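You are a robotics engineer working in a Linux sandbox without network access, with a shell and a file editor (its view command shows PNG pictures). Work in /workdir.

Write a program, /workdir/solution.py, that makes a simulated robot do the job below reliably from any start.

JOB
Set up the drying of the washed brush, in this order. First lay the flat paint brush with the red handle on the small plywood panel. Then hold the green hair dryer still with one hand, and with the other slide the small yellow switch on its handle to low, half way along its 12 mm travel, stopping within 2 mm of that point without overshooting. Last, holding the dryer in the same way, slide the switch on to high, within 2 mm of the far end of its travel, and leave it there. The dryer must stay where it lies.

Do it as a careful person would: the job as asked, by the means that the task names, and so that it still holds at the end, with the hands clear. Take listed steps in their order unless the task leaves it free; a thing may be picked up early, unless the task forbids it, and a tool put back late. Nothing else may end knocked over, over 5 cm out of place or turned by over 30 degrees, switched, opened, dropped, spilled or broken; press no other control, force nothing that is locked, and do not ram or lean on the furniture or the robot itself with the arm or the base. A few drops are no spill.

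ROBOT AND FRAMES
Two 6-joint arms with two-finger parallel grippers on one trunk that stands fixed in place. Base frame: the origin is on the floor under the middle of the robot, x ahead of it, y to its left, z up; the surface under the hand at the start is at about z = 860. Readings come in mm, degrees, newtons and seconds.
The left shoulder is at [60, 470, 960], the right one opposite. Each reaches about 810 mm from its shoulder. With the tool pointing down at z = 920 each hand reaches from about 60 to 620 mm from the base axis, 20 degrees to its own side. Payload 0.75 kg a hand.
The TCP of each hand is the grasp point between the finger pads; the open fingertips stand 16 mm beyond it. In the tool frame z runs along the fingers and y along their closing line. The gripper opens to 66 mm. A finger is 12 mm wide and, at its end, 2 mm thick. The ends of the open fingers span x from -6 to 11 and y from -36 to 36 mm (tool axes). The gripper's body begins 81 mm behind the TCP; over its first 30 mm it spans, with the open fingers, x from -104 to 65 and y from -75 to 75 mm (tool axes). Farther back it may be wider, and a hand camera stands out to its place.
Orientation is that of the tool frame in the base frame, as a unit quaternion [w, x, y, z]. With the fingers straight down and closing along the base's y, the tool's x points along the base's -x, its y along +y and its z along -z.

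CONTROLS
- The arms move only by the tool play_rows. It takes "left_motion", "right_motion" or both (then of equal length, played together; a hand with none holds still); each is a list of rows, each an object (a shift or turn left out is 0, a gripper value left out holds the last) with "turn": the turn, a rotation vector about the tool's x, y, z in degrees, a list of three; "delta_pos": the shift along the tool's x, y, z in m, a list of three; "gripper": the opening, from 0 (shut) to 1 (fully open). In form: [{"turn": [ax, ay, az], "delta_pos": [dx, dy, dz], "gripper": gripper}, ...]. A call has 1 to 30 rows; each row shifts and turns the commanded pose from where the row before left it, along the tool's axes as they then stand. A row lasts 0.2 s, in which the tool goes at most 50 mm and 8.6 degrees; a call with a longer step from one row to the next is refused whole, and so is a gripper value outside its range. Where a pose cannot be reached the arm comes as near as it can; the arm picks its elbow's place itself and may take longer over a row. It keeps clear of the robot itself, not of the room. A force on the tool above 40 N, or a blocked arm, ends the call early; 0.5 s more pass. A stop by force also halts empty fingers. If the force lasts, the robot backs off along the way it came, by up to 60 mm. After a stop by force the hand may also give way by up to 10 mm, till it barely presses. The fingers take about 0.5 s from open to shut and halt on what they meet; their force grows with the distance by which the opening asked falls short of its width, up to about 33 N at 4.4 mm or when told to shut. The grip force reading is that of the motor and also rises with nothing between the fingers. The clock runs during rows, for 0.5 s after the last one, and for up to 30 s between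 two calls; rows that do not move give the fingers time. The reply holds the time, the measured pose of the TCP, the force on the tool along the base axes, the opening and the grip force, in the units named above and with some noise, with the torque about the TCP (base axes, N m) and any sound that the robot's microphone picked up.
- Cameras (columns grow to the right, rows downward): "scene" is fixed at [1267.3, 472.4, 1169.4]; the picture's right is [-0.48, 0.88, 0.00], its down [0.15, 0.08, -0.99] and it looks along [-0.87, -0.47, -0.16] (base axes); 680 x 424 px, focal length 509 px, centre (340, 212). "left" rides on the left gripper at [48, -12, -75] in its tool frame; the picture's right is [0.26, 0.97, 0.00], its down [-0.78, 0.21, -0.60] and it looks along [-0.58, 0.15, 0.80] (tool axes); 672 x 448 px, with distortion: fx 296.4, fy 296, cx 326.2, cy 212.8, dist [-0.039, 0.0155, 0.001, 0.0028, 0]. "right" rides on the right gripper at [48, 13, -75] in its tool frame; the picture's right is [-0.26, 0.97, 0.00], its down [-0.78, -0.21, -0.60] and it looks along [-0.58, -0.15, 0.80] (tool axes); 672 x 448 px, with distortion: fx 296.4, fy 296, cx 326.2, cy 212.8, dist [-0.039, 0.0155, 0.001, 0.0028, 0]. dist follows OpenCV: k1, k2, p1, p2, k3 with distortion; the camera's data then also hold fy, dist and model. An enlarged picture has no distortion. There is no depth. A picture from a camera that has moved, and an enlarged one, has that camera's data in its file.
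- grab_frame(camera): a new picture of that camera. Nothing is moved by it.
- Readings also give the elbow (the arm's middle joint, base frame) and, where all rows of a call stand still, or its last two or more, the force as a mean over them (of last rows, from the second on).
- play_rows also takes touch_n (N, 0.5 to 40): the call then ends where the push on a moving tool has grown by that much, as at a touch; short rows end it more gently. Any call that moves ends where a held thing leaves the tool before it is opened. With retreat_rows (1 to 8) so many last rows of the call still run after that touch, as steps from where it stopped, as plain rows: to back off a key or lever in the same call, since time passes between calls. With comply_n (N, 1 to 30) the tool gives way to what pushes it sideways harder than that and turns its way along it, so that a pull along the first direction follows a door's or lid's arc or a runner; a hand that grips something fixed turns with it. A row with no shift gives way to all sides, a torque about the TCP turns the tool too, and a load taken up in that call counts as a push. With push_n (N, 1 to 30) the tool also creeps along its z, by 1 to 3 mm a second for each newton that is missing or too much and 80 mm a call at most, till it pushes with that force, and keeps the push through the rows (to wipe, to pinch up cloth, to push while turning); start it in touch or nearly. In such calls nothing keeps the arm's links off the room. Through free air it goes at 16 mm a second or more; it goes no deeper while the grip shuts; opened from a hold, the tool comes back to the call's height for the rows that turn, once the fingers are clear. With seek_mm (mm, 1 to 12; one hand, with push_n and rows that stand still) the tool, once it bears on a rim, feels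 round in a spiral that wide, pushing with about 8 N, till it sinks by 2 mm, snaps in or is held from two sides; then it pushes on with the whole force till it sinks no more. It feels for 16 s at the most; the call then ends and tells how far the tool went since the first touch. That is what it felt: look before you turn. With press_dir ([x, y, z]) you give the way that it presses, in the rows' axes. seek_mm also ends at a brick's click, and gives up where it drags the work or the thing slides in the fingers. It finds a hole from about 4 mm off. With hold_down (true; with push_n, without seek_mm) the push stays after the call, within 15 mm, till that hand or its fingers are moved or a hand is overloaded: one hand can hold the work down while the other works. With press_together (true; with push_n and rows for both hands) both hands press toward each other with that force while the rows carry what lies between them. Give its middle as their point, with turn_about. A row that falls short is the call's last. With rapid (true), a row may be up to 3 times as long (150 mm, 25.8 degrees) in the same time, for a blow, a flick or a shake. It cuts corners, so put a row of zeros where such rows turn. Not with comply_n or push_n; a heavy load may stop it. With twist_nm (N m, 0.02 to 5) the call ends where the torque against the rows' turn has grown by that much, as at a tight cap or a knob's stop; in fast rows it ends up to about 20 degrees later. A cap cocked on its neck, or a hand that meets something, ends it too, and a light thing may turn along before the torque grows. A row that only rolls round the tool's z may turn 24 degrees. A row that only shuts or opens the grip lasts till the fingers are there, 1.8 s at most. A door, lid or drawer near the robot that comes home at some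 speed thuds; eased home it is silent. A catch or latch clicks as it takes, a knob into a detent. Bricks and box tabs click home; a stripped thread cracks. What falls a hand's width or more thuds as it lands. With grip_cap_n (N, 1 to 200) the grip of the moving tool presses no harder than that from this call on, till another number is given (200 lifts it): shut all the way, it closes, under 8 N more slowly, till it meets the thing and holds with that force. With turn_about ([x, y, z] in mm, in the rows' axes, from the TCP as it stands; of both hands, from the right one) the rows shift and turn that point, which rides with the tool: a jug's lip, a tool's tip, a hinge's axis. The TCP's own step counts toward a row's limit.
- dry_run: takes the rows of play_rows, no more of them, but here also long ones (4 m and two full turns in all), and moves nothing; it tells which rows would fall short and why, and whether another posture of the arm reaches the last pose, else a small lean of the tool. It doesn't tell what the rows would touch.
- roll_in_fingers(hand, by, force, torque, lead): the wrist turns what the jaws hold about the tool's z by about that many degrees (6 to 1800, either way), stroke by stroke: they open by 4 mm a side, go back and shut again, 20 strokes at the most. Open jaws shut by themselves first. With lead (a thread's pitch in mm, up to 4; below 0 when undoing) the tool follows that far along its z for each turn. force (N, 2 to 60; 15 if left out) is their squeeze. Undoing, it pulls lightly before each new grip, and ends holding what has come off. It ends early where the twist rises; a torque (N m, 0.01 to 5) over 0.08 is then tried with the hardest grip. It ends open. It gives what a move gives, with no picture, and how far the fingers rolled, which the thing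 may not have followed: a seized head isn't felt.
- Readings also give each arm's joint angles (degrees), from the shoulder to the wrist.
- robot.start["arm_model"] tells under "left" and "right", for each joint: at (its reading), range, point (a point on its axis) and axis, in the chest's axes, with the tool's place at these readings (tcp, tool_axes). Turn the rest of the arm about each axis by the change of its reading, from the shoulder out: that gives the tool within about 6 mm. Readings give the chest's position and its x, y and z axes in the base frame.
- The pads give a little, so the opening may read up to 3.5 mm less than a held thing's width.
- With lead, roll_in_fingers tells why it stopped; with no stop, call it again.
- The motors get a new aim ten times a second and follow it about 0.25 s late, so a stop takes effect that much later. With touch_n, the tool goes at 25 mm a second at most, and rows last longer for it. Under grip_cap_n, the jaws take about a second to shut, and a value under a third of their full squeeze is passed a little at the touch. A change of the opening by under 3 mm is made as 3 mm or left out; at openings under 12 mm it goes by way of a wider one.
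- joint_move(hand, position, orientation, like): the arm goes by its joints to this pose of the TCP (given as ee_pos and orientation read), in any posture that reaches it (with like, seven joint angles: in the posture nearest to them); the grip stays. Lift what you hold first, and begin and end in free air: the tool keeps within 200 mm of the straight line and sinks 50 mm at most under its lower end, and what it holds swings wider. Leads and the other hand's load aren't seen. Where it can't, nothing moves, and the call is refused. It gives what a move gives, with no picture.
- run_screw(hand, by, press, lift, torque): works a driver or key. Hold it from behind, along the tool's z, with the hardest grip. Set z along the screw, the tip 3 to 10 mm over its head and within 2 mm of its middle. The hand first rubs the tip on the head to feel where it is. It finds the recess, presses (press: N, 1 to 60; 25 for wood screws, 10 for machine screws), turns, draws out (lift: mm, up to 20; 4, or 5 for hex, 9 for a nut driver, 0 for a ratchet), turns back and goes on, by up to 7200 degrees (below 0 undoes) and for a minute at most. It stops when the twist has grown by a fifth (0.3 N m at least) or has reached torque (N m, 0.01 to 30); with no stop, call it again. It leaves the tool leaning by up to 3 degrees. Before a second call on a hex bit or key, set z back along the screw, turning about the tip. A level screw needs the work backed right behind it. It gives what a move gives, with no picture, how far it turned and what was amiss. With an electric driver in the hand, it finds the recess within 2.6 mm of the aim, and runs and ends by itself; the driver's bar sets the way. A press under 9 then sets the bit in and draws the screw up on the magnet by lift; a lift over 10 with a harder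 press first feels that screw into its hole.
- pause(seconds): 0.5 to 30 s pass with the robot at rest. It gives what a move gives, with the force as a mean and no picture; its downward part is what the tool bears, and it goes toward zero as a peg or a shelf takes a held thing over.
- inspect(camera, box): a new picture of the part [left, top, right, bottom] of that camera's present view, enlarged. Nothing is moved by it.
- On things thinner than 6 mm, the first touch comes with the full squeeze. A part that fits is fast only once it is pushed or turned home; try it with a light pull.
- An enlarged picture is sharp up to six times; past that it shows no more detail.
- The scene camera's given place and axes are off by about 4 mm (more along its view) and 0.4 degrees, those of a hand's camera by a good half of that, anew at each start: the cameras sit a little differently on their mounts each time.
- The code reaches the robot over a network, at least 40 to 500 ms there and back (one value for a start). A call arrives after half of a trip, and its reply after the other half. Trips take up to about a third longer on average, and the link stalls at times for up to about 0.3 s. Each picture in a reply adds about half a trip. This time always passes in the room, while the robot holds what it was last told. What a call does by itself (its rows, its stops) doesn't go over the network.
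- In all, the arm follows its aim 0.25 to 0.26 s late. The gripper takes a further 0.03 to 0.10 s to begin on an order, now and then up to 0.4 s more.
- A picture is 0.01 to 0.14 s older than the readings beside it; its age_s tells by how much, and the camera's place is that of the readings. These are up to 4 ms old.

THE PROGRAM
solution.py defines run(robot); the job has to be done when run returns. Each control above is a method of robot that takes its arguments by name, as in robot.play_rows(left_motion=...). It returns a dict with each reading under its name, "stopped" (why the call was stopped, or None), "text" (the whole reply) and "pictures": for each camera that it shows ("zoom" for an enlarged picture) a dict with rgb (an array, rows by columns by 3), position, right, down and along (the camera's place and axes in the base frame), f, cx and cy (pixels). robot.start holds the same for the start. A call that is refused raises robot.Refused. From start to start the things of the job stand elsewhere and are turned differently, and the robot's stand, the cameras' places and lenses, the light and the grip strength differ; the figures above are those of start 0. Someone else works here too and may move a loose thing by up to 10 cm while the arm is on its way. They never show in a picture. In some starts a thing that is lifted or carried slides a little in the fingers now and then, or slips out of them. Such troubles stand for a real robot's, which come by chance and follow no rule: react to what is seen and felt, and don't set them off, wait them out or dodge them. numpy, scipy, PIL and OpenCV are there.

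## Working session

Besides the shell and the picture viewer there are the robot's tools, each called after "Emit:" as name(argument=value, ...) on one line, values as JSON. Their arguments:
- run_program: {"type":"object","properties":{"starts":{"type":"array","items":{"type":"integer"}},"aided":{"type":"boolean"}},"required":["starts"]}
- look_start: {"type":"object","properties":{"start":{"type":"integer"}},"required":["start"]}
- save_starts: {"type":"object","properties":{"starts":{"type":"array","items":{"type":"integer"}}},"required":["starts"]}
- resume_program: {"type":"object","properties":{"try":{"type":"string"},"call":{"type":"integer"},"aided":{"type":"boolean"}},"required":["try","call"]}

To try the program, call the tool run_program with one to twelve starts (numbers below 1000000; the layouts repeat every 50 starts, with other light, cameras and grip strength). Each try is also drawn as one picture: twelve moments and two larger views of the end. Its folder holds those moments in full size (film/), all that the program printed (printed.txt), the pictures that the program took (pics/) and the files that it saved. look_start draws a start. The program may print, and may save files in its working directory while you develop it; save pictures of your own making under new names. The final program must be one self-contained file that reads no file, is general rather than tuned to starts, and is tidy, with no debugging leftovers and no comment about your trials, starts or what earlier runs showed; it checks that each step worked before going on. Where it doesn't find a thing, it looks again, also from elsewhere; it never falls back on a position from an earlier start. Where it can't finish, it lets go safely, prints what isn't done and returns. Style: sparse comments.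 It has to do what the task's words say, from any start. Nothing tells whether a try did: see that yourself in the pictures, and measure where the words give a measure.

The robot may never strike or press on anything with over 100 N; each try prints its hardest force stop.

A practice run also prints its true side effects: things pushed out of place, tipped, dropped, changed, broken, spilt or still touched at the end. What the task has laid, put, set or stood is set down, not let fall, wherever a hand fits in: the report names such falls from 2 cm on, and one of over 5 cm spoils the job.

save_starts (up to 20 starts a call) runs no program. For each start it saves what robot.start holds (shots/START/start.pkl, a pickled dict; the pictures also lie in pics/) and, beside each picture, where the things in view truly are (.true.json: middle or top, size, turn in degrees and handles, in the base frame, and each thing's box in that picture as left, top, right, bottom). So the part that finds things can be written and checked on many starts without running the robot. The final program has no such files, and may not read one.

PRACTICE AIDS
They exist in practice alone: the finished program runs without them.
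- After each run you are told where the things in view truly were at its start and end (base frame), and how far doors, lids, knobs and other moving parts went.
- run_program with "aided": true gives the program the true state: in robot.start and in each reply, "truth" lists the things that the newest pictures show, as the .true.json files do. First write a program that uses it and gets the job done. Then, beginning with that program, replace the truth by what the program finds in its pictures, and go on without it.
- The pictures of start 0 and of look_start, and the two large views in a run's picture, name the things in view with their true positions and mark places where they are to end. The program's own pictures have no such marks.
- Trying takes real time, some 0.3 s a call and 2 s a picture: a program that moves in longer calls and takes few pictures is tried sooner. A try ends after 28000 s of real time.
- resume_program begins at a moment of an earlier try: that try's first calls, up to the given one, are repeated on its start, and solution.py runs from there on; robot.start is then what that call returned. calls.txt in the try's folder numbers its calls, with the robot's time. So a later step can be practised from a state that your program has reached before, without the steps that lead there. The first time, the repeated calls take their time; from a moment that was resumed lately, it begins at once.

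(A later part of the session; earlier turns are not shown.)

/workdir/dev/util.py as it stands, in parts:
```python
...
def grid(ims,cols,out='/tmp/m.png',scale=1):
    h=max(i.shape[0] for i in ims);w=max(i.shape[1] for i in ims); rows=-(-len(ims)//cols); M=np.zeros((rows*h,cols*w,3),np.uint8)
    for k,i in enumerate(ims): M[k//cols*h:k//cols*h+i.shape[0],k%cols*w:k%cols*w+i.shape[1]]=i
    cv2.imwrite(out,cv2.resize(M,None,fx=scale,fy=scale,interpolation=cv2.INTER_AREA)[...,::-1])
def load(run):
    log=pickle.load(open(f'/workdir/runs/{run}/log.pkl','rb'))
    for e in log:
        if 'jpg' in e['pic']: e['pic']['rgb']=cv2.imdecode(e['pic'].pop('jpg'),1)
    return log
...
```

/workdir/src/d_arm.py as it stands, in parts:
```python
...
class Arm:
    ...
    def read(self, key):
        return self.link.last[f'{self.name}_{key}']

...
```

```bash
cd /workdir; cat src/g_switch.py; cat dev/dbg.py dev/util.py
```

```text
# ---------------------------------------------------------------- the switch

LOW, HIGH = 6.0, 12.0
TIP_HEIGHT, RUN_UP = 3.3, 7.0


class Hold:
    """A way to hold the dryer: the tool in its frame, and the width that the fingers pinch (0 if they press down, shut)."""

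    def __init__(self, cost, tool, width):
        self.cost, self.tool, self.width = cost, tool, width

    def way_in(self, dryer):
        pose = dryer @ self.tool
        if self.width:
            return [pose.back(90), pose.back(40), pose]
        return [pose.back(60).shifted(45 * Z), pose.shifted(40 * Z), pose]


def holds(arm, dryer):
    for facing, lean, roll in itertools.product((0, 180), range(-20, 71, 10), range(-45, 46, 15)):
        R = rot(X, roll) @ rot(Y, -lean) @ rot(Z, facing) @ DOWN
        yield Hold(abs(lean - 30) / 40 + abs(roll) / 40 + facing / 180, Pose((-106, BARREL_Y, BARREL_Z) - R @ (3.7, 0, 5), R), 54)
    for facing, lean, roll in itertools.product((90, -90), range(10, 61, 10), (-16, -8, 0, 8, 16)):
        R = rot(Y, roll) @ rot(X, lean) @ rot(Z, facing) @ DOWN
        yield Hold(1 + abs(lean - 35) / 40 + abs(roll) / 15, Pose((0, -70, BARREL_Z) - R @ (3.7, 0, 6), R), 38)
    firm = (-110, -30) if dryer.R[2, 0] > 0.07 else (-20, 25)  # where a press doesn't rock it
    for x in (26, 10, -12, -35, -60, -85, -118):
        top = dryer((x, BARREL_Y, BARREL_Z)) + Z * np.interp(x, *np.transpose(BARREL[::-1]))
        rocks = max(firm[0] - x, x - firm[1], 0)
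        for aside, lean, facing in itertools.product((-50, -25, 0, 25, 50), (20, 35, 50, 60, 68, 75), range(0, 360, 90)):
            R = rot(Z, heading(top - arm.shoulder) + aside) @ rot(Y, -lean) @ rot(Z, facing) @ DOWN
            low = min(fingers(0, 0)[0][2] @ R.T, key=lambda point: point[2])
            tip = np.r_[(R @ (3.7, 0, 16))[:2], low[2]]
            yield Hold(7 + min(rocks / 5, 6) + lean / 50 + (facing > 0), dryer.inv @ Pose(top - tip, R), 0)


class Push:
    """A way to push the switch with the shut fingers: their turn in the dryer's frame, and the point of them that leads."""

    def __init__(self, facing, forward, aside):
        self.R = rot(X, -forward) @ rot(Y, aside) @ rot(Z, 90 + facing) @ DOWN
        tip, above = (np.vstack([points for _, _, points in fingers(0, d, d)]) @ self.R.T for d in (0, 3))
        front = tip[tip[:, 1] > tip[:, 1].max() - 1]
        rise = front[:, 2].min() - tip[:, 2].min()
        overhang = (above[:, 1].max() - tip[:, 1].max()) / 3
        self.lead = np.array([front[:, 0].mean(), max(tip[:, 1].max(), above[:, 1].max()), tip[:, 2].min() + rise / 2]) @ self.R
        self.usable = rise < 2.2 and overhang < 0.6  # or else the fingers would ride up on the switch
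        self.cost = (facing / 60) ** 2 + abs(forward - 3) / 10 + abs(aside) / 20 + rise / 2 + 6 * max(0, overhang - 0.3)

    def at(self, dryer, y):
        return dryer @ Pose((0, y, TIP_HEIGHT) - self.R @ self.lead, self.R)

    def way_in(self, dryer):
        start = self.at(dryer, SWITCH_BACK - RUN_UP)
        return [start.back(95), start.back(40), start, self.at(dryer, SWITCH_BACK + HIGH)]


class SwitchJob:
    def __init__(self, robot):
        self.robot, self.dryer = robot, robot.dryer
        self.holder = self.slider = self.hold = self.push = self.seen = None
        self.slide, self.was_low = 0.0, False

    def run(self):
        for _ in range(5):
            try:
                self.plan()
                self.take_hold()
                self.reach_switch()
                if not self.was_low:
                    self.set_low()
                self.set_high()
                return
            except Failed as trouble:
                print(f'Switch: {trouble}.')
            finally:
                self.let_go()
        raise Failed('the switch could not be set')

    def let_go(self):
        if self.slider:
            for arm in (self.slider, self.holder):
                self.robot.withdraw(arm, opening=arm is self.holder and self.hold.width > 0)
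                self.robot.park(arm)
                arm.jaws(OPEN)
        self.holder = self.slider = None

    def plan(self):
        """Looks at the dryer with both hands, so that they agree on its place, and shares out the work."""
        robot, dryer = self.robot, self.dryer
        robot.spot(dryer)
        robot.park(robot.left)
        robot.survey(robot.right, dryer, 280)
        robot.park(robot.right)
        known, seen = dryer.pose, robot.look_at(robot.left, dryer, 300).pose
        if not np.less(seen.gap(known), (40, 10)).all():
            raise Failed('the dryer has been moved')
        robot.left.learn(seen, known, (2, 2, 2, 0.8, 0.8, 0.8))
        dryer.pose = known
        options = [option for arm in (robot.left, robot.right) for option in self.pairs(arm)]
        if not options:
            raise Failed('the two hands cannot both reach the dryer')
        _, self.holder, self.hold, self.push = min(options, key=lambda option: option[0])
        self.slider = self.holder.other

    def feasible(self, arm, ways, width):
        for way in ways:
            postures = arm.postures(way.way_in(self.dryer.pose))
            if postures:
                balls = [arm.balls(q, width(way)) for q in postures]
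                gap = min(self.robot.room(each, ('dryer',)) for each in balls)
                if gap > 5:
                    yield way.cost + max(map(arm.strain, postures)) + max(0, 20 - gap) / 5, way, balls

    def pairs(self, holder):
        pushes = (Push(*angles) for angles in itertools.product(range(-90, 91, 15), range(-32, 25, 7), range(-32, 33, 8)))
        pushes = self.feasible(holder.other, (push for push in pushes if push.usable), lambda _: 0)
        pushes = sorted(pushes, key=lambda option: option[0])[:150]
        grips = self.feasible(holder, holds(holder, self.dryer.pose), lambda hold: hold.width and OPEN)
        if pushes:
            swept = np.vstack([np.vstack(balls) for _, _, balls in pushes])
            for cost, hold, balls in sorted(grips, key=lambda option: option[0])[:120]:
                apart = ball_gaps(swept, balls[-1]).reshape(len(pushes), -1).min(1)
                costs = cost + np.array([option[0] for option in pushes]) + np.maximum(0, 40 - apart) / 6 + 1e3 * (apart < 15)
                if costs.min() < 1e3:
                    yield costs.min(), holder, hold, pushes[costs.argmin()][1]

    def take_hold(self):
        robot, arm, hold = self.robot, self.holder, self.hold
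        robot.park(self.slider)
        seen = self.dryer.pose
        robot.go(arm, arm.postures(hold.way_in(seen))[0])
        seen = robot.track(arm, self.dryer, seen, 8, 2)
        arm.settle(hold.way_in(seen)[1], 3)
        seen = robot.track(arm, self.dryer, seen, 4, 1)
        if hold.width:
            arm.settle(seen @ hold.tool, 1.2)
            arm.jaws(0, 16)
            if abs(arm.width - hold.width) > 7:
                raise Failed('the fingers have missed the dryer')
        else:
            arm.jaws(0)
            arm.settle(hold.way_in(seen)[1], 2)
            if not arm.lower(seen @ hold.tool, 7, 22):
                raise Failed('the fingers do not bear on the dryer')

    def reach_switch(self):
        robot, arm = self.robot, self.slider
        self.seen = self.dryer.pose
        arm.jaws(0)
        robot.go(arm, arm.postures(self.push.way_in(self.seen))[0])
        self.seen = robot.track(arm, self.dryer, self.seen, 8, 2)
        self.watch(7)
        for back, mm in ((40, 3), (12, 2), (0, 1.2)):
            arm.settle(self.push.at(self.seen, SWITCH_BACK + self.slide - RUN_UP).back(back), mm, 25)
            self.watch(4)

    def watch(self, reach):
        """Measures the dryer's pose and the switch's travel in an enlarged picture."""
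        view = self.slider.see(self.seen(block((-22, 22), (-14, 28), (0,))))
        fit = Fit([view], DRYER, self.seen, near(self.seen, 4, 1), (reach, reach / 2), self.slide)
        fits = [Fit([view], DRYER, fit.pose, near(self.seen, 4, 1), (2, 1, 0.5), slide) for slide in (fit.slide, 0, 4, 8, 12)]
        fit = max(fits, key=lambda fit: fit.count.get('yellow', 0) + fit.count.get('plate', 0))
        if not (fit.shows('yellow', 12) and fit.shows('plate', 12, 0.5) and -1 < fit.slide < HIGH + 1):
            raise Failed('the switch is not in sight')
        self.seen, self.slide = fit.pose, fit.slide

    def tip(self, pose=None):
        return self.seen.inv((pose or self.slider.pose)(self.push.lead))

    def advance(self, mm):
        """Swings the tip along the slide from the wrist, which moves more smoothly than the arm."""
        x, y, _ = self.tip()
        goal = (x + 0.6 * (np.clip(x, -1, 1) - x), y + mm)
        self.slider.steer([3, 4], lambda pose: self.tip(pose)[:2] - goal)

    def push_to(self, least, step):
        """Creeps on, with a picture after each movement near the switch, till that has gone far enough."""
        arm, start, levelling = self.slider, self.seen, 0
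        pictured = arm.pose(self.push.lead)
        for _ in range(100):
            _, y, z = self.tip()
            gap = SWITCH_BACK + self.slide - y
            levelling = levelling + 1 if abs(z - TIP_HEIGHT) > (0.8 if levelling else 1.3) else 0
            if levelling:
                arm.steer([2], lambda pose: self.tip(pose)[2:] - z - 0.8 * np.sign(TIP_HEIGHT - z))
            else:
                self.advance(np.clip(gap / 3, step, 1.5))
            if np.linalg.norm(arm.pose(self.push.lead) - pictured) > max(step / 2, gap - 2):
                self.watch(4)
                pictured = arm.pose(self.push.lead)
                if self.slide >= least:
                    return self.back_off()
            if self.seen.gap(start)[0] > 10 or self.tip()[1] > SWITCH_BACK + self.slide + 4 or levelling > 16:
                break
        self.back_off()
        raise Failed('the switch does not follow the finger')

    def back_off(self):
        """Leaves the switch and lets it come to rest."""
        reached = self.tip()[1]
        for step in (4, 2, 2, 2, 2, 2):
            if self.tip()[1] > reached - 2:
                self.advance(-step)
        self.robot.link.call('pause', seconds=2.5)
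        self.watch(4)

    def set_low(self):
        """The detent draws the switch the last bit of the way, so the push ends early."""
        for least in (LOW - 2, LOW - 1.6, LOW - 1.2):
            if self.slide < LOW - 1.5:
                self.push_to(least, 0.6)
        if self.slide < LOW - 1.8:
            raise Failed('the switch does not stay at low')
        if self.slide > LOW + 2:
            print(f'Not done: the switch went past low, to {self.slide:.1f} mm.')
        self.was_low = True

    def set_high(self):
        for _ in range(3):
            if self.slide < HIGH - 1.2:
                self.push_to(HIGH - 0.9, 1.2)
        if self.slide < HIGH - 1.8:
            raise Failed('the switch does not stay at high')


import pickle, time
np.set_printoptions(precision=1, suppress=True, linewidth=200)
LOG, TRUTH, BRIEF = [], {}, []
import builtins
_DBG = open('dbg.txt', 'w')
def print(*a, **k):
    builtins.print(*a, file=_DBG, flush=True)
    if not str(a[0]).startswith(' ') or 'stopped' in str(a[0]): BRIEF.append('c%d ' % NCALL[0] + ' '.join(map(str, a))[:200])
_call = Link.call
NCALL = [0]
def _logged(self, name, **kw):
    r = _call(self, name, **kw); NCALL[0] += 1
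    TRUTH.update({t['name']: t for t in r.get('truth', [])})
    if r.get('stopped'): print('   [stopped]', NCALL[0], r['stopped'], r['text'][:600])
    if 'sound' in r.get('text', '').lower() or 'heard' in r.get('text', '').lower(): print('   [sound]', NCALL[0], [l for l in r['text'].split('\n') if 'sound' in l.lower() or 'heard' in l.lower()])
    if r.get('pictures'):
        pic = dict(list(r['pictures'].values())[0]); pic['jpg'] = cv2.imencode('.jpg', pic.pop('rgb'), [1, 97])[1]
        LOG.append(dict(cam=kw['camera'], zoom=name == 'inspect', pic=pic, state={k: v for k, v in self.last.items() if k not in ('pictures', 'text', 'truth', 'arm_model')}, truth=dict(TRUTH)))
    return r
Link.call = _logged
def true_poses(T):
    out={}
    if 'paint brush' in T: b=T['paint brush']; out['brush']=Pose(b['centre'],rot(Z,b['yaw']))
    if 'plywood painting panel' in T: b=T['plywood painting panel']; out['panel']=Pose(np.add(b['centre'],[0,0,9]),rot(Z,b['yaw']))
    if 'hair dryer' in T:
        b=T['hair dryer']; rock=0 if b['tilt']<=8 else math.sqrt(b['tilt']**2-7.8**2)
        R=rot(Z,b['yaw'])@rot(X,7.7)@rot(Y,-rock); out['dryer']=Pose(np.array(b['centre'])+R@[41.6,-13,16],R)
    return out
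_init = Link.__init__
def _init2(self, robot):
    _init(self, robot); TRUTH.update({t['name']: t for t in robot.start.get('truth', [])})
Link.__init__ = _init2
def _draw(view, shape, fit):
    im = (255 * (np.clip(view.sharp, 0, 255) / 255.) ** 0.75).astype(np.uint8); im[view.hidden > 0] = im[view.hidden > 0] // 2 + np.array([0, 0, 60], np.uint8)
    if fit:
        for c, P, n in outline(view, shape, fit.pose, fit.slide):
            for u in view.project(P): cv2.circle(im, tuple(int(k) for k in u * 8), 6, (255, 0, 255), -1, cv2.LINE_AA, 3)
    return im
NFIT = [0]
def _report(tag, name, view, shape, fit):
    NFIT[0] += 1
    cv2.imwrite('f%03d_%s_%s.jpg' % (NFIT[0], tag, name), _draw(view, shape, fit)[..., ::-1])
    t = true_poses(TRUTH).get(name)
    if fit is None: print('  f%03d c%d %s %s NONE' % (NFIT[0], NCALL[0], tag, name)); return
    if view.f > 500 and name == 'dryer' and tag == 'fit' and min(fit.share.get('yellow', 0), fit.share.get('plate', 0)) > 0.65: return
    print('  f%03d c%d %s %s' % (NFIT[0], NCALL[0], tag, name), fit.pose.p, '%.1f' % fit.pose.yaw, 'up', np.degrees(fit.pose.R[2, :2]), 'err', t and t.twist(fit.pose), {k: (v, round(fit.share[k], 2)) for k, v in fit.count.items()}, flush=True)
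_find = Thing.find
INFIND = [0]
def _find2(self, view, *a):
    INFIND[0] = 1
    try: f = _find(self, view, *a)
    finally: INFIND[0] = 0
    _report('find', self.name, view, self.shape, f); return f
Thing.find = _find2
_fit = Fit.__init__
FITS = []
def _fit2(self, views, shape, *a, **k):
    _fit(self, views, shape, *a, **k)
    name = 'brush' if shape is BRUSH else 'dryer' if shape is DRYER else 'panel' if shape is PANEL else None
    if name and not INFIND[0]: FITS.append((name, views[-1], shape, self))
Fit.__init__ = _fit2
def _reporting(cls, name):
    f = getattr(cls, name)
    def g(self, *a, **k):
        FITS.clear(); r = None
        try:
            r = f(self, *a, **k); return r
        finally:
            pose = r or getattr(self, 'seen', None)
            if FITS: _report('fit', *max(FITS, key=lambda t: 1e4 * (t[3].pose is pose) + sum(t[3].count.values())))
    setattr(cls, name, g)
_reporting(Robot, 'track'); _reporting(SwitchJob, 'watch')
def _trace(cls, name, after=None):
    f = getattr(cls, name)
    def g(self, *a, **k):
        t = time.process_time(); c = NCALL[0]
        r = f(self, *a, **k)
        print(' %s c%d-%d %.1fs' % (name, c, NCALL[0], time.process_time() - t), after(self, r, *a, **k) if after else '', flush=True)
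        return r
    setattr(cls, name, g)
_trace(Arm, 'settle', lambda s, r, goal, *a, **k: f'{s.name} miss {s.pose.twist(goal)} lag {s.aim.twist(s.reading)[:3]}')
_trace(Arm, 'lower', lambda s, r, *a, **k: f'{s.name} {r} tip {s.pose([3.7, 0, 16])} F {s.read("force")}')
_trace(Arm, 'jaws', lambda s, r, *a, **k: f'{s.name} {a} w {s.width} F {s.read("grip_force")}')
_trace(Arm, 'learn', lambda s, r, *a, **k: f'{s.name} {s.offsets} lens {s.lens.p} {s.calibrated}')
_trace(Robot, 'go', lambda s, r, arm, q: f'{arm.name} {q} miss {arm.pose.twist(arm.tool(q))[:3]} w {arm.width}')
def _sw(s, r, *a):
    t = TRUTH.get('hair dryer switch', {}); d = TRUTH.get('hair dryer', {})
    return f"tip {s.tip()} s {s.slide:.2f} true {t.get('now')} off {s.tip()[1] - s.slide:.1f} dryer {d.get('centre')} {d.get('yaw')} {d.get('tilt')}"
_trace(SwitchJob, 'watch', _sw)
_trace(SwitchJob, 'plan', lambda s, r: f'holder {s.holder.name} w {s.hold.width} cost {s.hold.cost:.1f} at {s.hold.tool.p} z {s.hold.tool.R[:, 2]} push {s.push.cost:.1f} x {s.push.R[:, 0]} z {s.push.R[:, 2]}')
_trace(SwitchJob, 'back_off', lambda s, r: BRIEF.append('s=%.1f/%s' % (s.slide, TRUTH.get('hair dryer switch', {}).get('now'))))
_trace(SwitchJob, 'take_hold', lambda s, r: BRIEF.append('hold %s %d/%.0f' % (s.holder.name, s.hold.width, s.holder.width)))
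_trace(BrushJob, 'is_laid', lambda s, r: r and BRIEF.append('laid c%d %s' % (NCALL[0], s.panel.pose.inv(s.brush.pose.p))))
_trace(BrushJob, 'take', lambda s, r, arm, end, seen: (BRIEF.append(f'{arm.name} {end}'), f'{arm.name} {end} in hand {arm.held.inv([3.7, 0, 16])}', 'true', arm.pose([3.7, 0, 16]) - true_poses(TRUTH).get('brush', Pose()).p))
_run = run
def run(robot):
    try: _run(robot)
    finally:
        pickle.dump(LOG, open('log.pkl', 'wb')); builtins.print(' | '.join(BRIEF))
import sys,pickle,json,time
for f in ('a_base','b_shapes','c_vision'): exec(open(f'/workdir/src/{f}.py').read())
np.set_printoptions(precision=2,suppress=True,linewidth=200)
def quat2R(q): return Rotation.from_quat([q[1], q[2], q[3], q[0]]).as_matrix()
def draw(view,shape,pose,slide=0,gamma=0.75,im=None):
    if im is None:
        im=(255*(np.clip(view.sharp,0,255)/255.)**gamma).astype(np.uint8); im[view.hidden>0]=im[view.hidden>0]//2+np.array([0,0,60],np.uint8)
    for c,P,n in outline(view,shape,pose,slide):
        for u in view.project(P): cv2.circle(im,tuple((u*8).astype(int)),6,(255,0,255),-1,cv2.LINE_AA,3)
    return im
def true_poses(T):
    out={}
    if 'paint brush' in T: b=T['paint brush']; out['brush']=Pose(b['centre'],rot(Z,b['yaw']))
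    if 'plywood painting panel' in T: b=T['plywood painting panel']; out['panel']=Pose(np.add(b['centre'],[0,0,9]),rot(Z,b['yaw']))
    if 'hair dryer' in T:
        b=T['hair dryer']; rock=0 if b['tilt']<=8 else math.sqrt(b['tilt']**2-7.8**2)
        R=rot(Z,b['yaw'])@rot(X,7.7)@rot(Y,-rock); out['dryer']=Pose(np.array(b['centre'])+R@[41.6,-13,16],R)
    return out
def things(): return dict(brush=Thing('brush',BRUSH,'red',8),panel=Thing('panel',PANEL,'wood',18),dryer=Thing('dryer',DRYER,'green',45.8,DRYER_SLOPE,(0.3,8.4)))
def grid(ims,cols,out='/tmp/m.png',scale=1):
    h=max(i.shape[0] for i in ims);w=max(i.shape[1] for i in ims); rows=-(-len(ims)//cols); M=np.zeros((rows*h,cols*w,3),np.uint8)
    for k,i in enumerate(ims): M[k//cols*h:k//cols*h+i.shape[0],k%cols*w:k%cols*w+i.shape[1]]=i
    cv2.imwrite(out,cv2.resize(M,None,fx=scale,fy=scale,interpolation=cv2.INTER_AREA)[...,::-1])
def load(run):
    log=pickle.load(open(f'/workdir/runs/{run}/log.pkl','rb'))
    for e in log:
        if 'jpg' in e['pic']: e['pic']['rgb']=cv2.imdecode(e['pic'].pop('jpg'),1)
    return log
def toolpose(e,h=None):
    h=h or e['cam']; return Pose(e['state'][h+'_ee_pos'],quat2R(e['state'][h+'_orientation']))
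```

```bash
cd /workdir; ls runs | tail -20; for s in 1 3; do echo == $s; cat runs/016_start$s/printed.txt | cut -c1-1500; done; grep -v "^ *f0.*scene" runs/016_start1/dbg.txt | cut -c1-260 | head -70
```

```text
007_start14
008_start14
008_start19
009_start0
010_start0
011_start0
012_start0
013_start2
014_start0
014_start2
014_start4
015_start0
015_start2
015_start4
016_start1
016_start3
016_start5
016_start6
016_start7
016_start9
== 1
right handle | c55 Brush: the left hand does not get to its place. | c56 Brush: play_rows was refused: row 1 steps farther than a row can; nothing moved. | c57 Brush: play_rows was refused: row 1 steps farther than a row can; nothing moved. | c58 Brush: play_rows was refused: row 1 steps farther than a row can; nothing moved. | c59 Brush: play_rows was refused: row 1 steps farther than a row can; nothing moved. | c60 Brush: play_rows was refused: row 1 steps farther than a row can; nothing moved. | c61 Brush: play_rows was refused: row 1 steps farther than a row can; nothing moved. | c62 Brush: play_rows was refused: row 1 steps farther than a row can; nothing moved. | c63 Brush: play_rows was refused: row 1 steps farther than a row can; nothing moved. | c79    [stopped] 79 stopped in row 1 (right hand): the force on the tool passed its limit at 40 N (the readings are from after the stop); the commanded pose is now the measured one clock: 104.8
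left_ee_po | c81 Stopped, as the brush could not be brought to the panel. Not done: the brush on the panel, the switch to low, the switch to high.
== 3
c15 Brush: the brush is not where the right hand saw it. | c21 Brush: the brush is not where the right hand saw it. | c26 Brush: the brush is not where the right hand saw it. | c32 Brush: the brush is not where the right hand saw it. | c39 Brush: the brush is not where the right hand saw it. | c46 Brush: the brush is not where the right hand saw it. | c52 Brush: the brush is not where the right hand saw it. | c57 Brush: the brush is not where the right hand saw it. | c62 Brush: the brush is not where the right hand saw it. | c70 Brush: the brush is not where the right hand saw it. | c71 Stopped, as the brush could not be brought to the panel. Not done: the brush on the panel, the switch to low, the switch to high.
  f001 c1 find dryer [ 533.8 -229.   908.1] -90.3 up [-0.4  7.6] err [-0.2  1.6  2.   0.4  0.  -0.3] {'yellow': (10, 0.83), 'plate': (3, 0.38), 'green': (122, 0.88)}
  f002 c1 find panel [440.9 214.9 871.4] 15.0 up [-0.3 -0.3] err [ -14.1   -1.1   -6.6   -0.4   -0.6 -179.9] {'wood': (79, 0.99)}
  f003 c1 find brush [ 521.6 -394.3  873. ] -50.8 up [ 0.2 -0.7] err [ 2.6  7.7  5.  -0.6  0.4 -0.8] {'red': (45, 0.63), 'bristle': (37, 0.97)}
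 go c1-2 0.0s right [  0.  -16.5  99.7   0.   96.8  32.7] miss [-4.6 -0.4  2.8] w 66.1
 go c2-3 0.0s left [-31.3  10.   58.5   0.  111.4  32.5] miss [ 0.7 -0.6 -1.4] w 66.1
  f004 c4 find panel [464.6 230.2 875.4] 16.3 up [1.9 2.3] err [   9.6   14.2   -2.6    1.8    4.2 -178.6] {'wood': (72, 0.95)}
 learn c4-4 0.0s left [ 0.  -0.2 -0.2 -2.9 -0.1 -0. ] lens [ 47.8 -11.3 -75.3] True
 go c4-5 0.0s left [  0.  -16.5  99.7   0.   96.8  32.2] miss [-2.8  1.4  3.3] w 66.1
 go c5-6 0.0s right [ 33.6  30.2  42.3  -0.9  92.6 123.5] miss [ 1.1  1.8 -0.8] w 66.1
  f005 c7 find dryer [ 539.2 -235.   906.5] -90.0 up [1.8 8.9] err [ 5.3 -4.4  0.3 -1.8 -1.2  0.1] {'yellow': (27, 1.0), 'plate': (55, 0.93), 'green': (141, 0.97)}
 learn c7-7 0.0s right [-0.  -0.1 -0.1  1.7  0.2  0.2] lens [ 45.5  15.5 -71.1] True
  f006 c8 find brush [ 522.1 -394.   873.1] -50.6 up [ 0.2 -0.7] err [ 3.1  8.   5.1 -0.6  0.4 -0.6] {'red': (45, 0.63), 'bristle': (37, 0.97)}
 is_laid c7-8 0.4s False
 go c8-9 0.0s right [ 11.1   8.2  83.6  -0.5  73.3 151.8] miss [-2.4 -4.1  9.6] w 66.1
  f007 c10 find brush [ 517.1 -395.1  872.4] -49.2 up [-0.4 -4.1] err [-1.9  6.9  4.4 -2.3  3.4  0.8] {'red': (142, 1.0), 'bristle': (40, 0.85)}
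 go c10-12 0.0s right [ 32.8  14.   92.  -25.7  75.9 -92.1] miss [-2.3 -1.5 -6. ] w 66.1
 settle c12-13 0.0s right miss [-0.4 -0.1 -2.  -0.1  0.1 -0. ] lag [2.3 1.3 6.8]
  f008 c14 fit brush [ 516.8 -393.1  874.5] -49.3 up [-1.1 -3.9] err [-2.2  8.9  6.5 -1.7  3.7  0.8] {'red': (155, 1.0)}
 settle c14-16 0.0s right miss [-0.8 -0.2 -2.8  0.1 -0.1 -0.1] lag [2.6 3.3 6.5]
  f009 c17 fit brush [ 517.5 -393.3  872.1] -49.0 up [-1.3 -3.6] err [-1.5  8.7  4.1 -1.4  3.6  1. ] {'red': (143, 0.99)}
 jaws c17-18 0.0s right (48.5,) w 49.0 F 0.2
 settle c18-20 0.0s right miss [ 0.2  0.1  0.3 -0.1  0.1  0.1] lag [2.2 3.4 5.3]
 lower c20-33 0.0s right True tip [ 467.2 -335.8  865.2] F [-0.3, 0.6, 14.4]
 jaws c34-35 0.0s right (0,) w 30.2 F 33.3
 take c34-35 0.0s (None, 'right handle in hand [-76.5   0.5  -8.9]', 'true', array([-51.7,  66.6,  -3. ]))
 go c36-38 0.3s right [30.2 32.  75.9 26.4 69.6 91.4] miss [-0.1  0.7 -0.8] w 30.2
 settle c38-38 0.0s right miss [-0.1  0.7 -0.8  0.3  0.1 -0.2] lag [ 0.1 -0.7  0.8]
 go c38-39 0.0s left [ -51.4   35.1   51.    -7.2   73.  -160.5] miss [-0.9 -2.7  2.9] w 66.1
  f010 c40 fit brush [428.8 -74.5 907.1] 109.0 up [5.7 2.9] err [ -5.2 -12.5   2.1   4.4   4.6   0.1] {'red': (48, 1.0), 'bristle': (61, 1.0)}
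Brush: the left hand does not get to its place.
 go c55-56 0.0s right [30.2 32.  75.9 26.4 69.6 91.4] miss [-1.7  0.5 -0. ] w 30.2
 settle c56-56 0.0s right miss [-1.7  0.5 -0.   0.1  0.  -0.1] lag [ 1.7 -0.5  0. ]
Brush: play_rows was refused: row 1 steps farther than a row can; nothing moved.
 go c56-57 0.0s right [30.2 32.  75.9 26.4 69.6 91.4] miss [-1.7  0.5  0.1] w 30.2
 settle c57-57 0.0s right miss [-1.7  0.5  0.1  0.1  0.  -0.1] lag [ 1.7 -0.5 -0.1]
Brush: play_rows was refused: row 1 steps farther than a row can; nothing moved.
 go c57-58 0.0s right [30.2 32.  75.9 26.4 69.6 91.4] miss [-1.7  0.5  0.2] w 30.2
 settle c58-58 0.0s right miss [-1.7  0.5  0.2  0.1  0.  -0.1] lag [ 1.7 -0.5 -0.2]
Brush: play_rows was refused: row 1 steps farther than a row can; nothing moved.
 go c58-59 0.0s right [30.2 32.  75.9 26.4 69.6 91.4] miss [-1.7  0.5  0.3] w 30.2
 settle c59-59 0.0s right miss [-1.7  0.5  0.3  0.2 -0.  -0.1] lag [ 1.7 -0.5 -0.3]
Brush: play_rows was refused: row 1 steps farther than a row can; nothing moved.
 go c59-60 0.0s right [30.2 32.  75.9 26.4 69.6 91.4] miss [-1.8  0.4  0.4] w 30.2
 settle c60-60 0.0s right miss [-1.8  0.4  0.4  0.2 -0.  -0.1] lag [ 1.8 -0.4 -0.4]
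Brush: play_rows was refused: row 1 steps farther than a row can; nothing moved.
 go c60-61 0.0s right [30.2 32.  75.9 26.4 69.6 91.4] miss [-1.8  0.4  0.6] w 30.2
 settle c61-61 0.0s right miss [-1.8  0.4  0.6  0.2 -0.  -0.1] lag [ 1.8 -0.4 -0.6]
Brush: play_rows was refused: row 1 steps farther than a row can; nothing moved.
 go c61-62 0.0s right [30.2 32.  75.9 26.4 69.6 91.4] miss [-1.8  0.4  0.7] w 30.2
 settle c62-62 0.0s right miss [-1.8  0.4  0.7  0.2 -0.  -0.1] lag [ 1.8 -0.4 -0.7]
Brush: play_rows was refused: row 1 steps farther than a row can; nothing moved.
 go c62-63 0.0s right [30.2 32.  75.9 26.4 69.6 91.4] miss [-1.8  0.4  0.8] w 30.2
 settle c63-63 0.0s right miss [-1.8  0.4  0.8  0.2 -0.  -0.1] lag [ 1.8 -0.4 -0.8]
Brush: play_rows was refused: row 1 steps farther than a row can; nothing moved.
 go c63-65 0.3s right [ 30.8  16.6  98.4 -27.3  67.  -89.6] miss [-0.2 -0.3 -1.2] w 30.2
 lower c65-78 0.0s right True tip [ 468.1 -338.6  865.1] F [3.4, 1.7, 12.5]
   [stopped] 79 stopped in row 1 (right hand): the force on the tool passed its limit at 40 N (the readings are from after the stop); the commanded pose is now the measured one clock: 104.8
left_ee_pos: [421.0, -19.2, 998.6]
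left_orientation: [0.077, 0.814, -0.566, 0.103]
left_force: [-3.8, 4.6, -0.5]
left_mean force: [3.87, -4.16, -0.2]
left_ft_torque: [-0.25, -0.26, 0.03]
left_gripper_width: 66.1
left_grip_force: 0.0
left_joint angles: [51.9, 54.8, 0.0, 14.1, 5.0, 97.0, 163.4]
left_elbow: [232.0, 249.7, 1084.2]
right_ee_pos: [462.5, -335.8, 880.5]
right_orientation: [0.131, 0.891, -0.392, 0.189]
right_force: [-4.1, -3.1, -0.7]
right_mean force: [-0.36, 0.68, 12.31]
```

View /workdir/runs/016_start7/film.png

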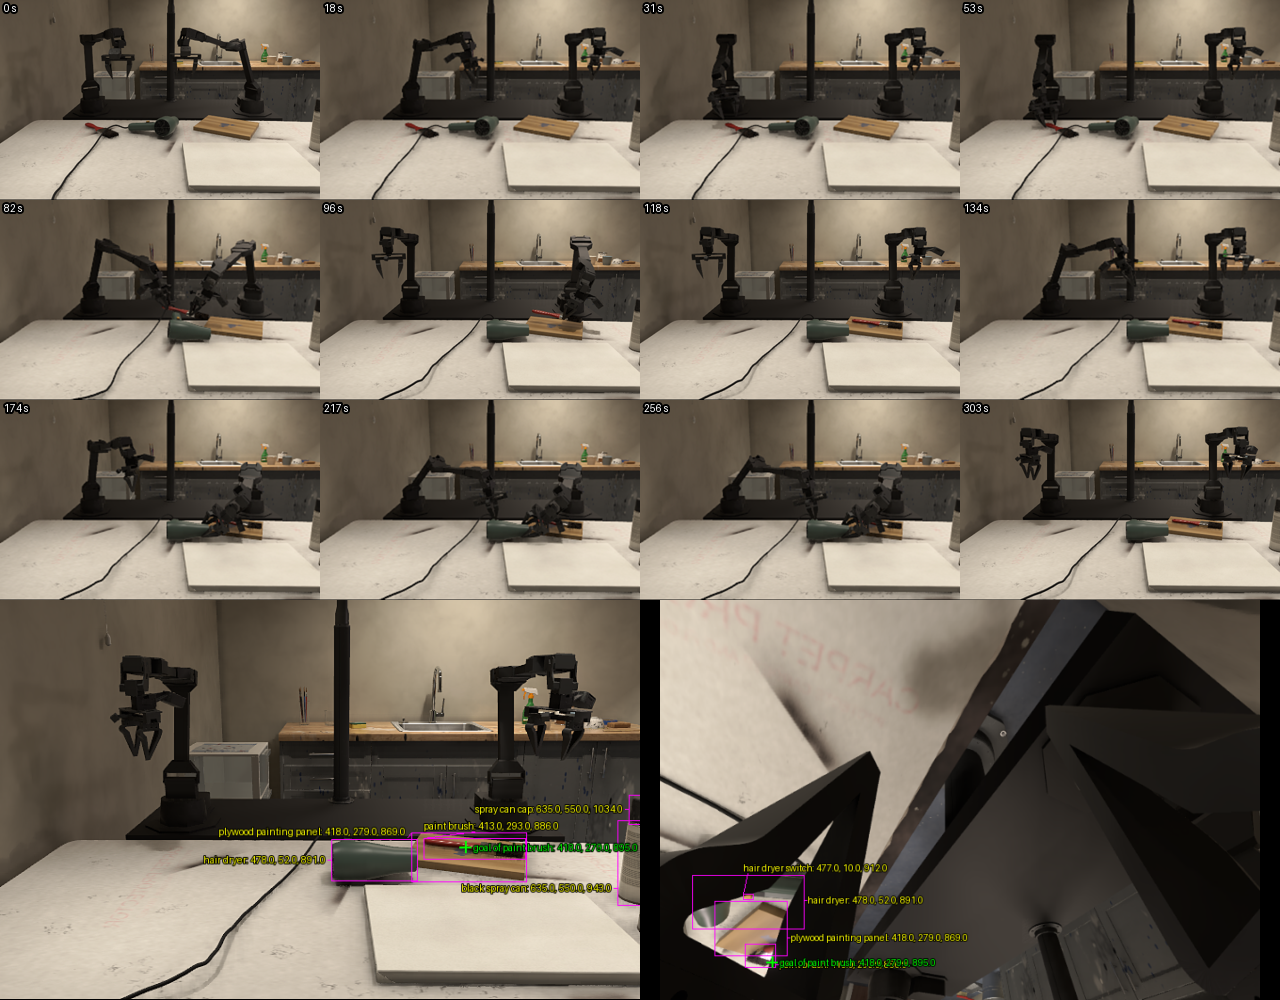

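```bash
cd /workdir; cat runs/016_start7/printed.txt | cut -c1-1500; ls runs/016_start7 | head -40; cut -c1-230 runs/016_start7/dbg.txt | head -60; cat dev/mont.py
```

```text
right handle | left ferrule | laid c79 [ 7.7  6.1 14.4] | hold left 54/57 | s=6.3/6.3 | s=12.0/12.0 | c201 Done: the brush lies on the panel and the switch is at 12.0 mm.
calls.txt
dbg.txt
f001_find_dryer.jpg
f002_find_panel.jpg
f003_find_brush.jpg
f004_find_panel.jpg
f005_find_dryer.jpg
f006_find_brush.jpg
f007_find_brush.jpg
f008_fit_brush.jpg
f009_fit_brush.jpg
f010_fit_brush.jpg
f011_fit_brush.jpg
f012_fit_brush.jpg
f013_find_panel.jpg
f014_find_panel.jpg
f015_find_brush.jpg
f016_find_panel.jpg
f017_find_brush.jpg
f018_find_dryer.jpg
f019_find_dryer.jpg
f020_find_dryer.jpg
f021_fit_dryer.jpg
f022_fit_dryer.jpg
f023_fit_dryer.jpg
f024_fit_dryer.jpg
f025_fit_dryer.jpg
f026_fit_dryer.jpg
f027_fit_dryer.jpg
f028_fit_dryer.jpg
f029_fit_dryer.jpg
f030_fit_dryer.jpg
f031_fit_dryer.jpg
f032_fit_dryer.jpg
f033_fit_dryer.jpg
f034_fit_dryer.jpg
f035_fit_dryer.jpg
f036_fit_dryer.jpg
f037_fit_dryer.jpg
f038_fit_dryer.jpg
  f001 c1 find dryer [ 458.8 -107.8  909.7] -20.1 up [7.7 8.5] err [-16.5   2.8   1.3   1.2   0.9   0.3] {'yellow': (6, 0.55), 'plate': (10, 0.56), 'green': (119, 0.83)}
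  f002 c1 find panel [399.5 255.9 883.4] 61.5 up [0.1 0.3] err [ -9.5   5.9   5.4   0.3  -0.4 179.5] {'wood': (79, 0.99)}
  f003 c1 find brush [ 430.5 -330.4  866.8] 47.0 up [-0.2  0.1] err [-23.5  -1.4  -1.2  -0.1   0.3  -0. ] {'red': (50, 0.89), 'bristle': (30, 0.97)}
 go c1-2 0.0s right [38.8  0.3 83.6 -0.1 96.7 68.7] miss [ 0.3  0.6 -0.6] w 66.1
 go c3-4 0.0s right [  0.  -16.5  99.7  -0.   96.8  68.4] miss [-3.2 -2.1  3. ] w 66.1
 go c4-5 0.0s left [-42.7   9.7  59.1   0.  111.2 -70.4] miss [-4.2  2.6  7.5] w 66.1
  f004 c6 find panel [402.  259.2 874.6] 64.6 up [-0.4  0.7] err [  -7.     9.2   -3.4   -1.3   -0.1 -177.4] {'wood': (70, 0.99)}
 learn c6-6 0.0s left [-0.  -0.2 -0.2  0.6 -0.1 -0. ] lens [ 45.9 -11.  -75.7] True
 go c6-7 0.0s left [  0.  -16.5  99.7  -0.   96.8 -69.8] miss [-2.7 -1.4  6.1] w 66.1
 go c7-8 0.0s right [ 50.   22.5  56.2  -0.9  86.3 123.3] miss [ 2.4  3.4 -2.7] w 66.1
  f005 c9 find dryer [ 483.1 -104.9  910.8] -19.7 up [12.3  8.1] err [ 7.8  5.7  2.3 -0.7 -3.3  0.6] {'yellow': (28, 1.0), 'plate': (60, 0.95), 'green': (125, 0.96)}
 learn c9-9 0.0s right [-0.  -0.3  0.   3.4  1.8  0.4] lens [ 46.7   9.4 -73.3] True
  f006 c10 find brush [ 430.2 -330.2  866.4] 46.8 up [-0.1  0.1] err [-23.8  -1.2  -1.6   0.    0.1  -0.2] {'red': (50, 0.89), 'bristle': (30, 0.97)}
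 is_laid c9-10 0.2s False
 go c10-11 0.0s right [ 21.8  -5.2 100.2  -0.3  69.9 151.2] miss [ 0.3 -4.8  5.4] w 66.1
  f007 c12 find brush [ 441.8 -314.9  877.3] 46.1 up [ 1.3 -0.9] err [-12.2  14.1   9.3   0.3  -1.6  -0.9] {'red': (151, 0.99), 'bristle': (3, 1.0)}
 go c12-13 0.0s right [  4.6 -17.4 129.1  21.8  49.6 126.7] miss [-1.  -4.1  5.7] w 66.1
 settle c13-14 0.0s right miss [-1.6  1.6  0.3 -0.4  0.3  0.1] lag [ 2.2  1.6 -5. ]
  f008 c15 fit brush [ 445.2 -321.4  878.4] 45.9 up [ 0.7 -0.9] err [-8.8  7.6 10.4 -0.1 -1.2 -1.1] {'red': (151, 0.99)}
 settle c15-18 0.0s right miss [ 1.  -0.6  1.2  0.1 -0.4 -0. ] lag [0.9 1.9 4. ]
  f009 c19 fit brush [ 446.8 -324.5  875. ] 45.4 up [-0.2 -0.8] err [-7.2  4.5  7.  -0.7 -0.5 -1.6] {'red': (130, 1.0)}
 jaws c19-20 0.0s right (48.5,) w 49.0 F 0.1
 settle c20-22 0.0s right miss [ 0.7  1.3  1.3  0.2 -0.1  0. ] lag [-2.6  1.3 -0.1]
 lower c22-36 0.0s right True tip [ 393.4 -378.8  865.8] F [-7.8, -5.4, 20.3]
 jaws c37-38 0.0s right (0,) w 30.0 F 32.6
 take c37-38 0.0s (None, 'right handle in hand [-76.2   2.7  -9.6]', 'true', array([-61.6, -48.9,  -3.4]))
 go c39-40 0.0s right [ 54.8  21.1  85.1   8.8  49.9 160.3] miss [ 2.9 -0.6 -1.9] w 30.0
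 settle c40-40 0.0s right miss [ 2.9 -0.6 -1.9  0.2  0.1 -0.2] lag [-2.8  0.7  1.9]
 go c40-41 0.0s left [ -38.2   21.3   65.3  -20.9   86.5 -108.2] miss [-0.1 -4.3 -5.9] w 66.1
  f010 c42 fit brush [389.2  58.6 935.4] 72.5 up [-3.7 -0.2] err [ 1.2  1.6  0.4 -3.6  1.   2.6] {'red': (82, 0.96), 'bristle': (41, 0.68)}
 settle c42-44 0.0s left miss [ 0.6  1.7  1.7 -0.1 -0.3  0.5] lag [-0.4 -0.5  1. ]
  f011 c45 fit brush [389.3  57.1 935.8] 72.3 up [-4.3  0.1] err [ 1.3  0.1  1.8 -4.   1.5  2.2] {'red': (80, 0.99), 'bristle': (43, 0.7)}
 settle c45-48 0.0s left miss [-0.8 -0.1 -0.5  0.2  0.3  0.1] lag [0.7 2.1 9.9]
  f012 c49 fit brush [390.7  55.3 933.7] 72.4 up [-3.9  0.6] err [ 2.7 -1.7 -0.3 -3.5  1.8  2.4] {'red': (46, 1.0), 'bristle': (45, 0.75)}
 settle c49-51 0.0s left miss [-0.5 -0.4 -0.9  0.1 -0.1  0.3] lag [1.6 1.9 9.2]
 jaws c51-52 0.0s left (0,) w 50.2 F 33.4
 take c51-52 0.0s (None, 'left ferrule in hand [35.7 -0.1 -7.5]', 'true', array([14.3, 31.7, -9.2]))
 jaws c52-53 0.0s right (66.0,) w 65.7 F 0.0
 go c54-55 0.0s right [  0.  -16.5  99.7  -0.   96.8 160. ] miss [-5.   0.9 -0.1] w 66.1
 go c55-56 0.0s left [-14.1  14.6  97.5 -22.5  73.8 -71.2] miss [-0.5  4.2 -4.6] w 50.2
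  f013 c57 find panel [407.3 285.6 883.3] 70.5 up [0.3 0.5] err [ -10.7    6.6    5.3   -0.6    0.7 -179.5] {'wood': (68, 0.86)}
 go c57-58 0.0s left [ -9.4  12.9 100.  -22.8  72.7 -71.8] miss [-1.5  3.8  5.1] w 50.2
  f014 c59 find panel [407.5 285.6 882.7] 70.4 up [-0.3 -0.1] err [ -10.5    6.6    4.7   -0.    -0.4 -179.6] {'wood': (67, 0.86)}
 settle c59-59 0.0s left miss [-1.5  3.8  0.1  0.8 -0.8  0.5] lag [ 1.5 -3.8 -5. ]
 lower c59-70 0.0s left True tip [427.9 324.3 884.9] F [5.8, 1.0, 11.9]
 jaws c71-72 0.0s left (66.0,) w 65.7 F 0.1
 go c73-74 0.0s left [  0.  -16.5  99.7  -0.   96.8 -71.3] miss [-5.4 -2.5  4.8] w 66.1
  f015 c75 find brush [342.7 307.3 871. ] 69.5 up [-0.2  0.4] err [-70.3  14.3 -15.   -0.    0.4   1.4] {'red': (51, 0.82), 'bristle': (25, 0.76)}
 go c75-76 0.0s left [ -35.7   -3.8   76.9    2.3   92.1 -128.6] miss [ 3.6 -6.2 -3.4] w 66.1
  f016 c77 find panel [413.2 284.7 876.9] 73.6 up [0.1 0.6] err [  -4.8    5.7   -1.1   -0.8    0.4 -176.4] {'wood': (67, 0.96)}
 learn c77-77 0.0s left [-0.  -0.2 -0.3  0.7 -0.4  0. ] lens [ 45.9 -11.  -75.7] True
 go c77-78 0.0s left [ -29.7   -3.6   91.4    0.5   77.3 -152. ] miss [ 2.1 -1.  -7.6] w 66.1
  f017 c79 find brush [411.8 292.7 892.4] 71.3 up [-2.2  0.2] err [-1.2 -0.3  6.4 -2.   1.   3.3] {'red': (140, 0.99), 'bristle': (41, 0.98)}
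 is_laid c74-79 0.9s None
  f018 c80 find dryer [454.9   9.9 907.5] -80.1 up [2.  8.1] err [-7.8 -5.2  2.4 -1.9 -0.6  8.9] {'yellow': (0, 0.0), 'green': (111, 0.91)}
 go c80-81 0.0s left [   0.   -16.5   99.7   -0.    96.8 -151.1] miss [-3.8 -2.7  4.4] w 66.1
 go c81-82 0.0s right [ 53.4  31.   46.4  -0.5  72.6 151. ] miss [1.5 3.6 1. ] w 66.1
  f019 c83 find dryer [444.5  26.8 904.6] -89.3 up [-0.9  6.3] err [-18.2  11.6  -0.5   0.8   1.4  -0.3] {'yellow': (29, 1.0), 'plate': (61, 0.95), 'green': (118, 1.0)}
 learn c83-83 0.0s right [-0.  -0.4  0.   3.   1.7 -1.2] lens [ 46.7   9.4 -73.3] True
 go c83-84 0.0s right [  0.  -16.5  99.7  -0.   96.8 149.5] miss [-5.  -0.6  1.5] w 66.1
import sys
from PIL import Image, ImageDraw
def mont(paths,out,cols=2,scale=1.0,label=True):
    ims=[Image.open(p).convert('RGB') if isinstance(p,str) else p for p in paths]
    w=int(max(i.size[0] for i in ims)*scale);h=int(max(i.size[1] for i in ims)*scale)
    rows=(len(ims)+cols-1)//cols
    M=Image.new('RGB',(w*cols,h*rows))
    for k,im in enumerate(ims):
        im=im.resize((int(im.size[0]*scale),int(im.size[1]*scale)),Image.LANCZOS)
        if label and isinstance(paths[k],str): ImageDraw.Draw(im).text((3,3),'/'.join(paths[k].split('/')[-3:]),fill=(255,255,0))
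        M.paste(im,((k%cols)*w,(k//cols)*h))
    M.save(out)
if __name__=='__main__':
    mont(sys.argv[3:],'/tmp/m.png',int(sys.argv[1]),float(sys.argv[2]))
```

```bash
cd /workdir/runs/016_start7; ls pics | head -30; python3 ../../dev/mont.py 2 1.0 f005* f007* f008* f009* f010* f011*
```

```text
000_left.json
000_left.png
000_right.json
000_right.png
000_scene.json
000_scene.png
001_scene.json
001_scene.png
003_right.json
003_right.png
007_left.json
007_left.png
011_right.json
011_right.png
013_scene.json
013_scene.png
015_right.json
015_right.png
019_right.json
019_right.png
024_right.json
024_right.png
052_left.json
052_left.png
056_left.json
056_left.png
061_left.json
061_left.png
071_scene.json
071_scene.png
```

View /tmp/m.png

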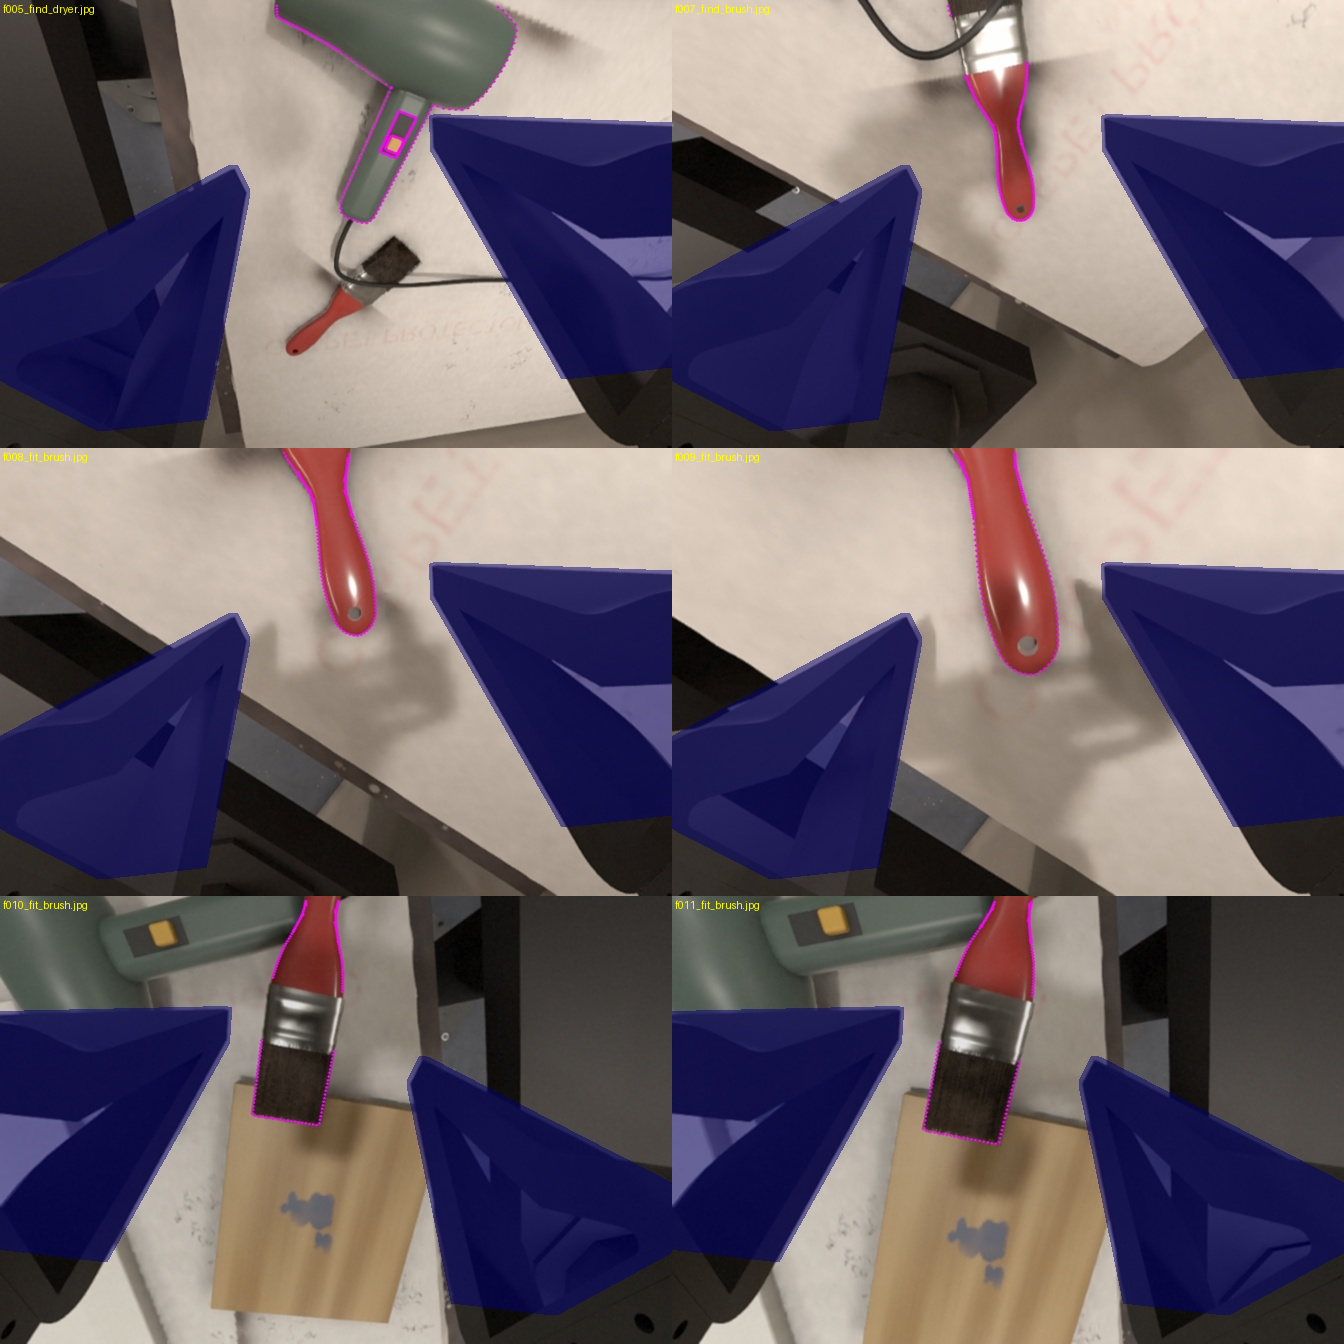

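```bash
cd /workdir; ls shots; ls shots/0 shots/0/pics; cat > /tmp/cords.py <<'E'
exec(open('/workdir/dev/util.py').read())
import glob
ims=[]
for s in range(20):
    st=pickle.load(open(f'/workdir/shots/{s}/start.pkl','rb'))
    p=st['pictures']['scene']
    im=p['rgb'][215:400,40:470]
    im=cv2.resize(im,None,fx=1.0,fy=1.6,interpolation=cv2.INTER_CUBIC)
    cv2.putText(im,str(s),(5,25),0,0.8,(255,255,0),2)
    ims.append(im)
grid(ims,4)
E
python3 /tmp/cords.py
```

```text
0
1
10
11
12
13
14
15
16
17
18
19
2
3
4
5
6
7
8
9
shots/0:
pics
start.pkl

shots/0/pics:
000_left.json
000_left.png
000_left.true.json
000_right.json
000_right.png
000_right.true.json
000_scene.json
000_scene.png
000_scene.true.json
```

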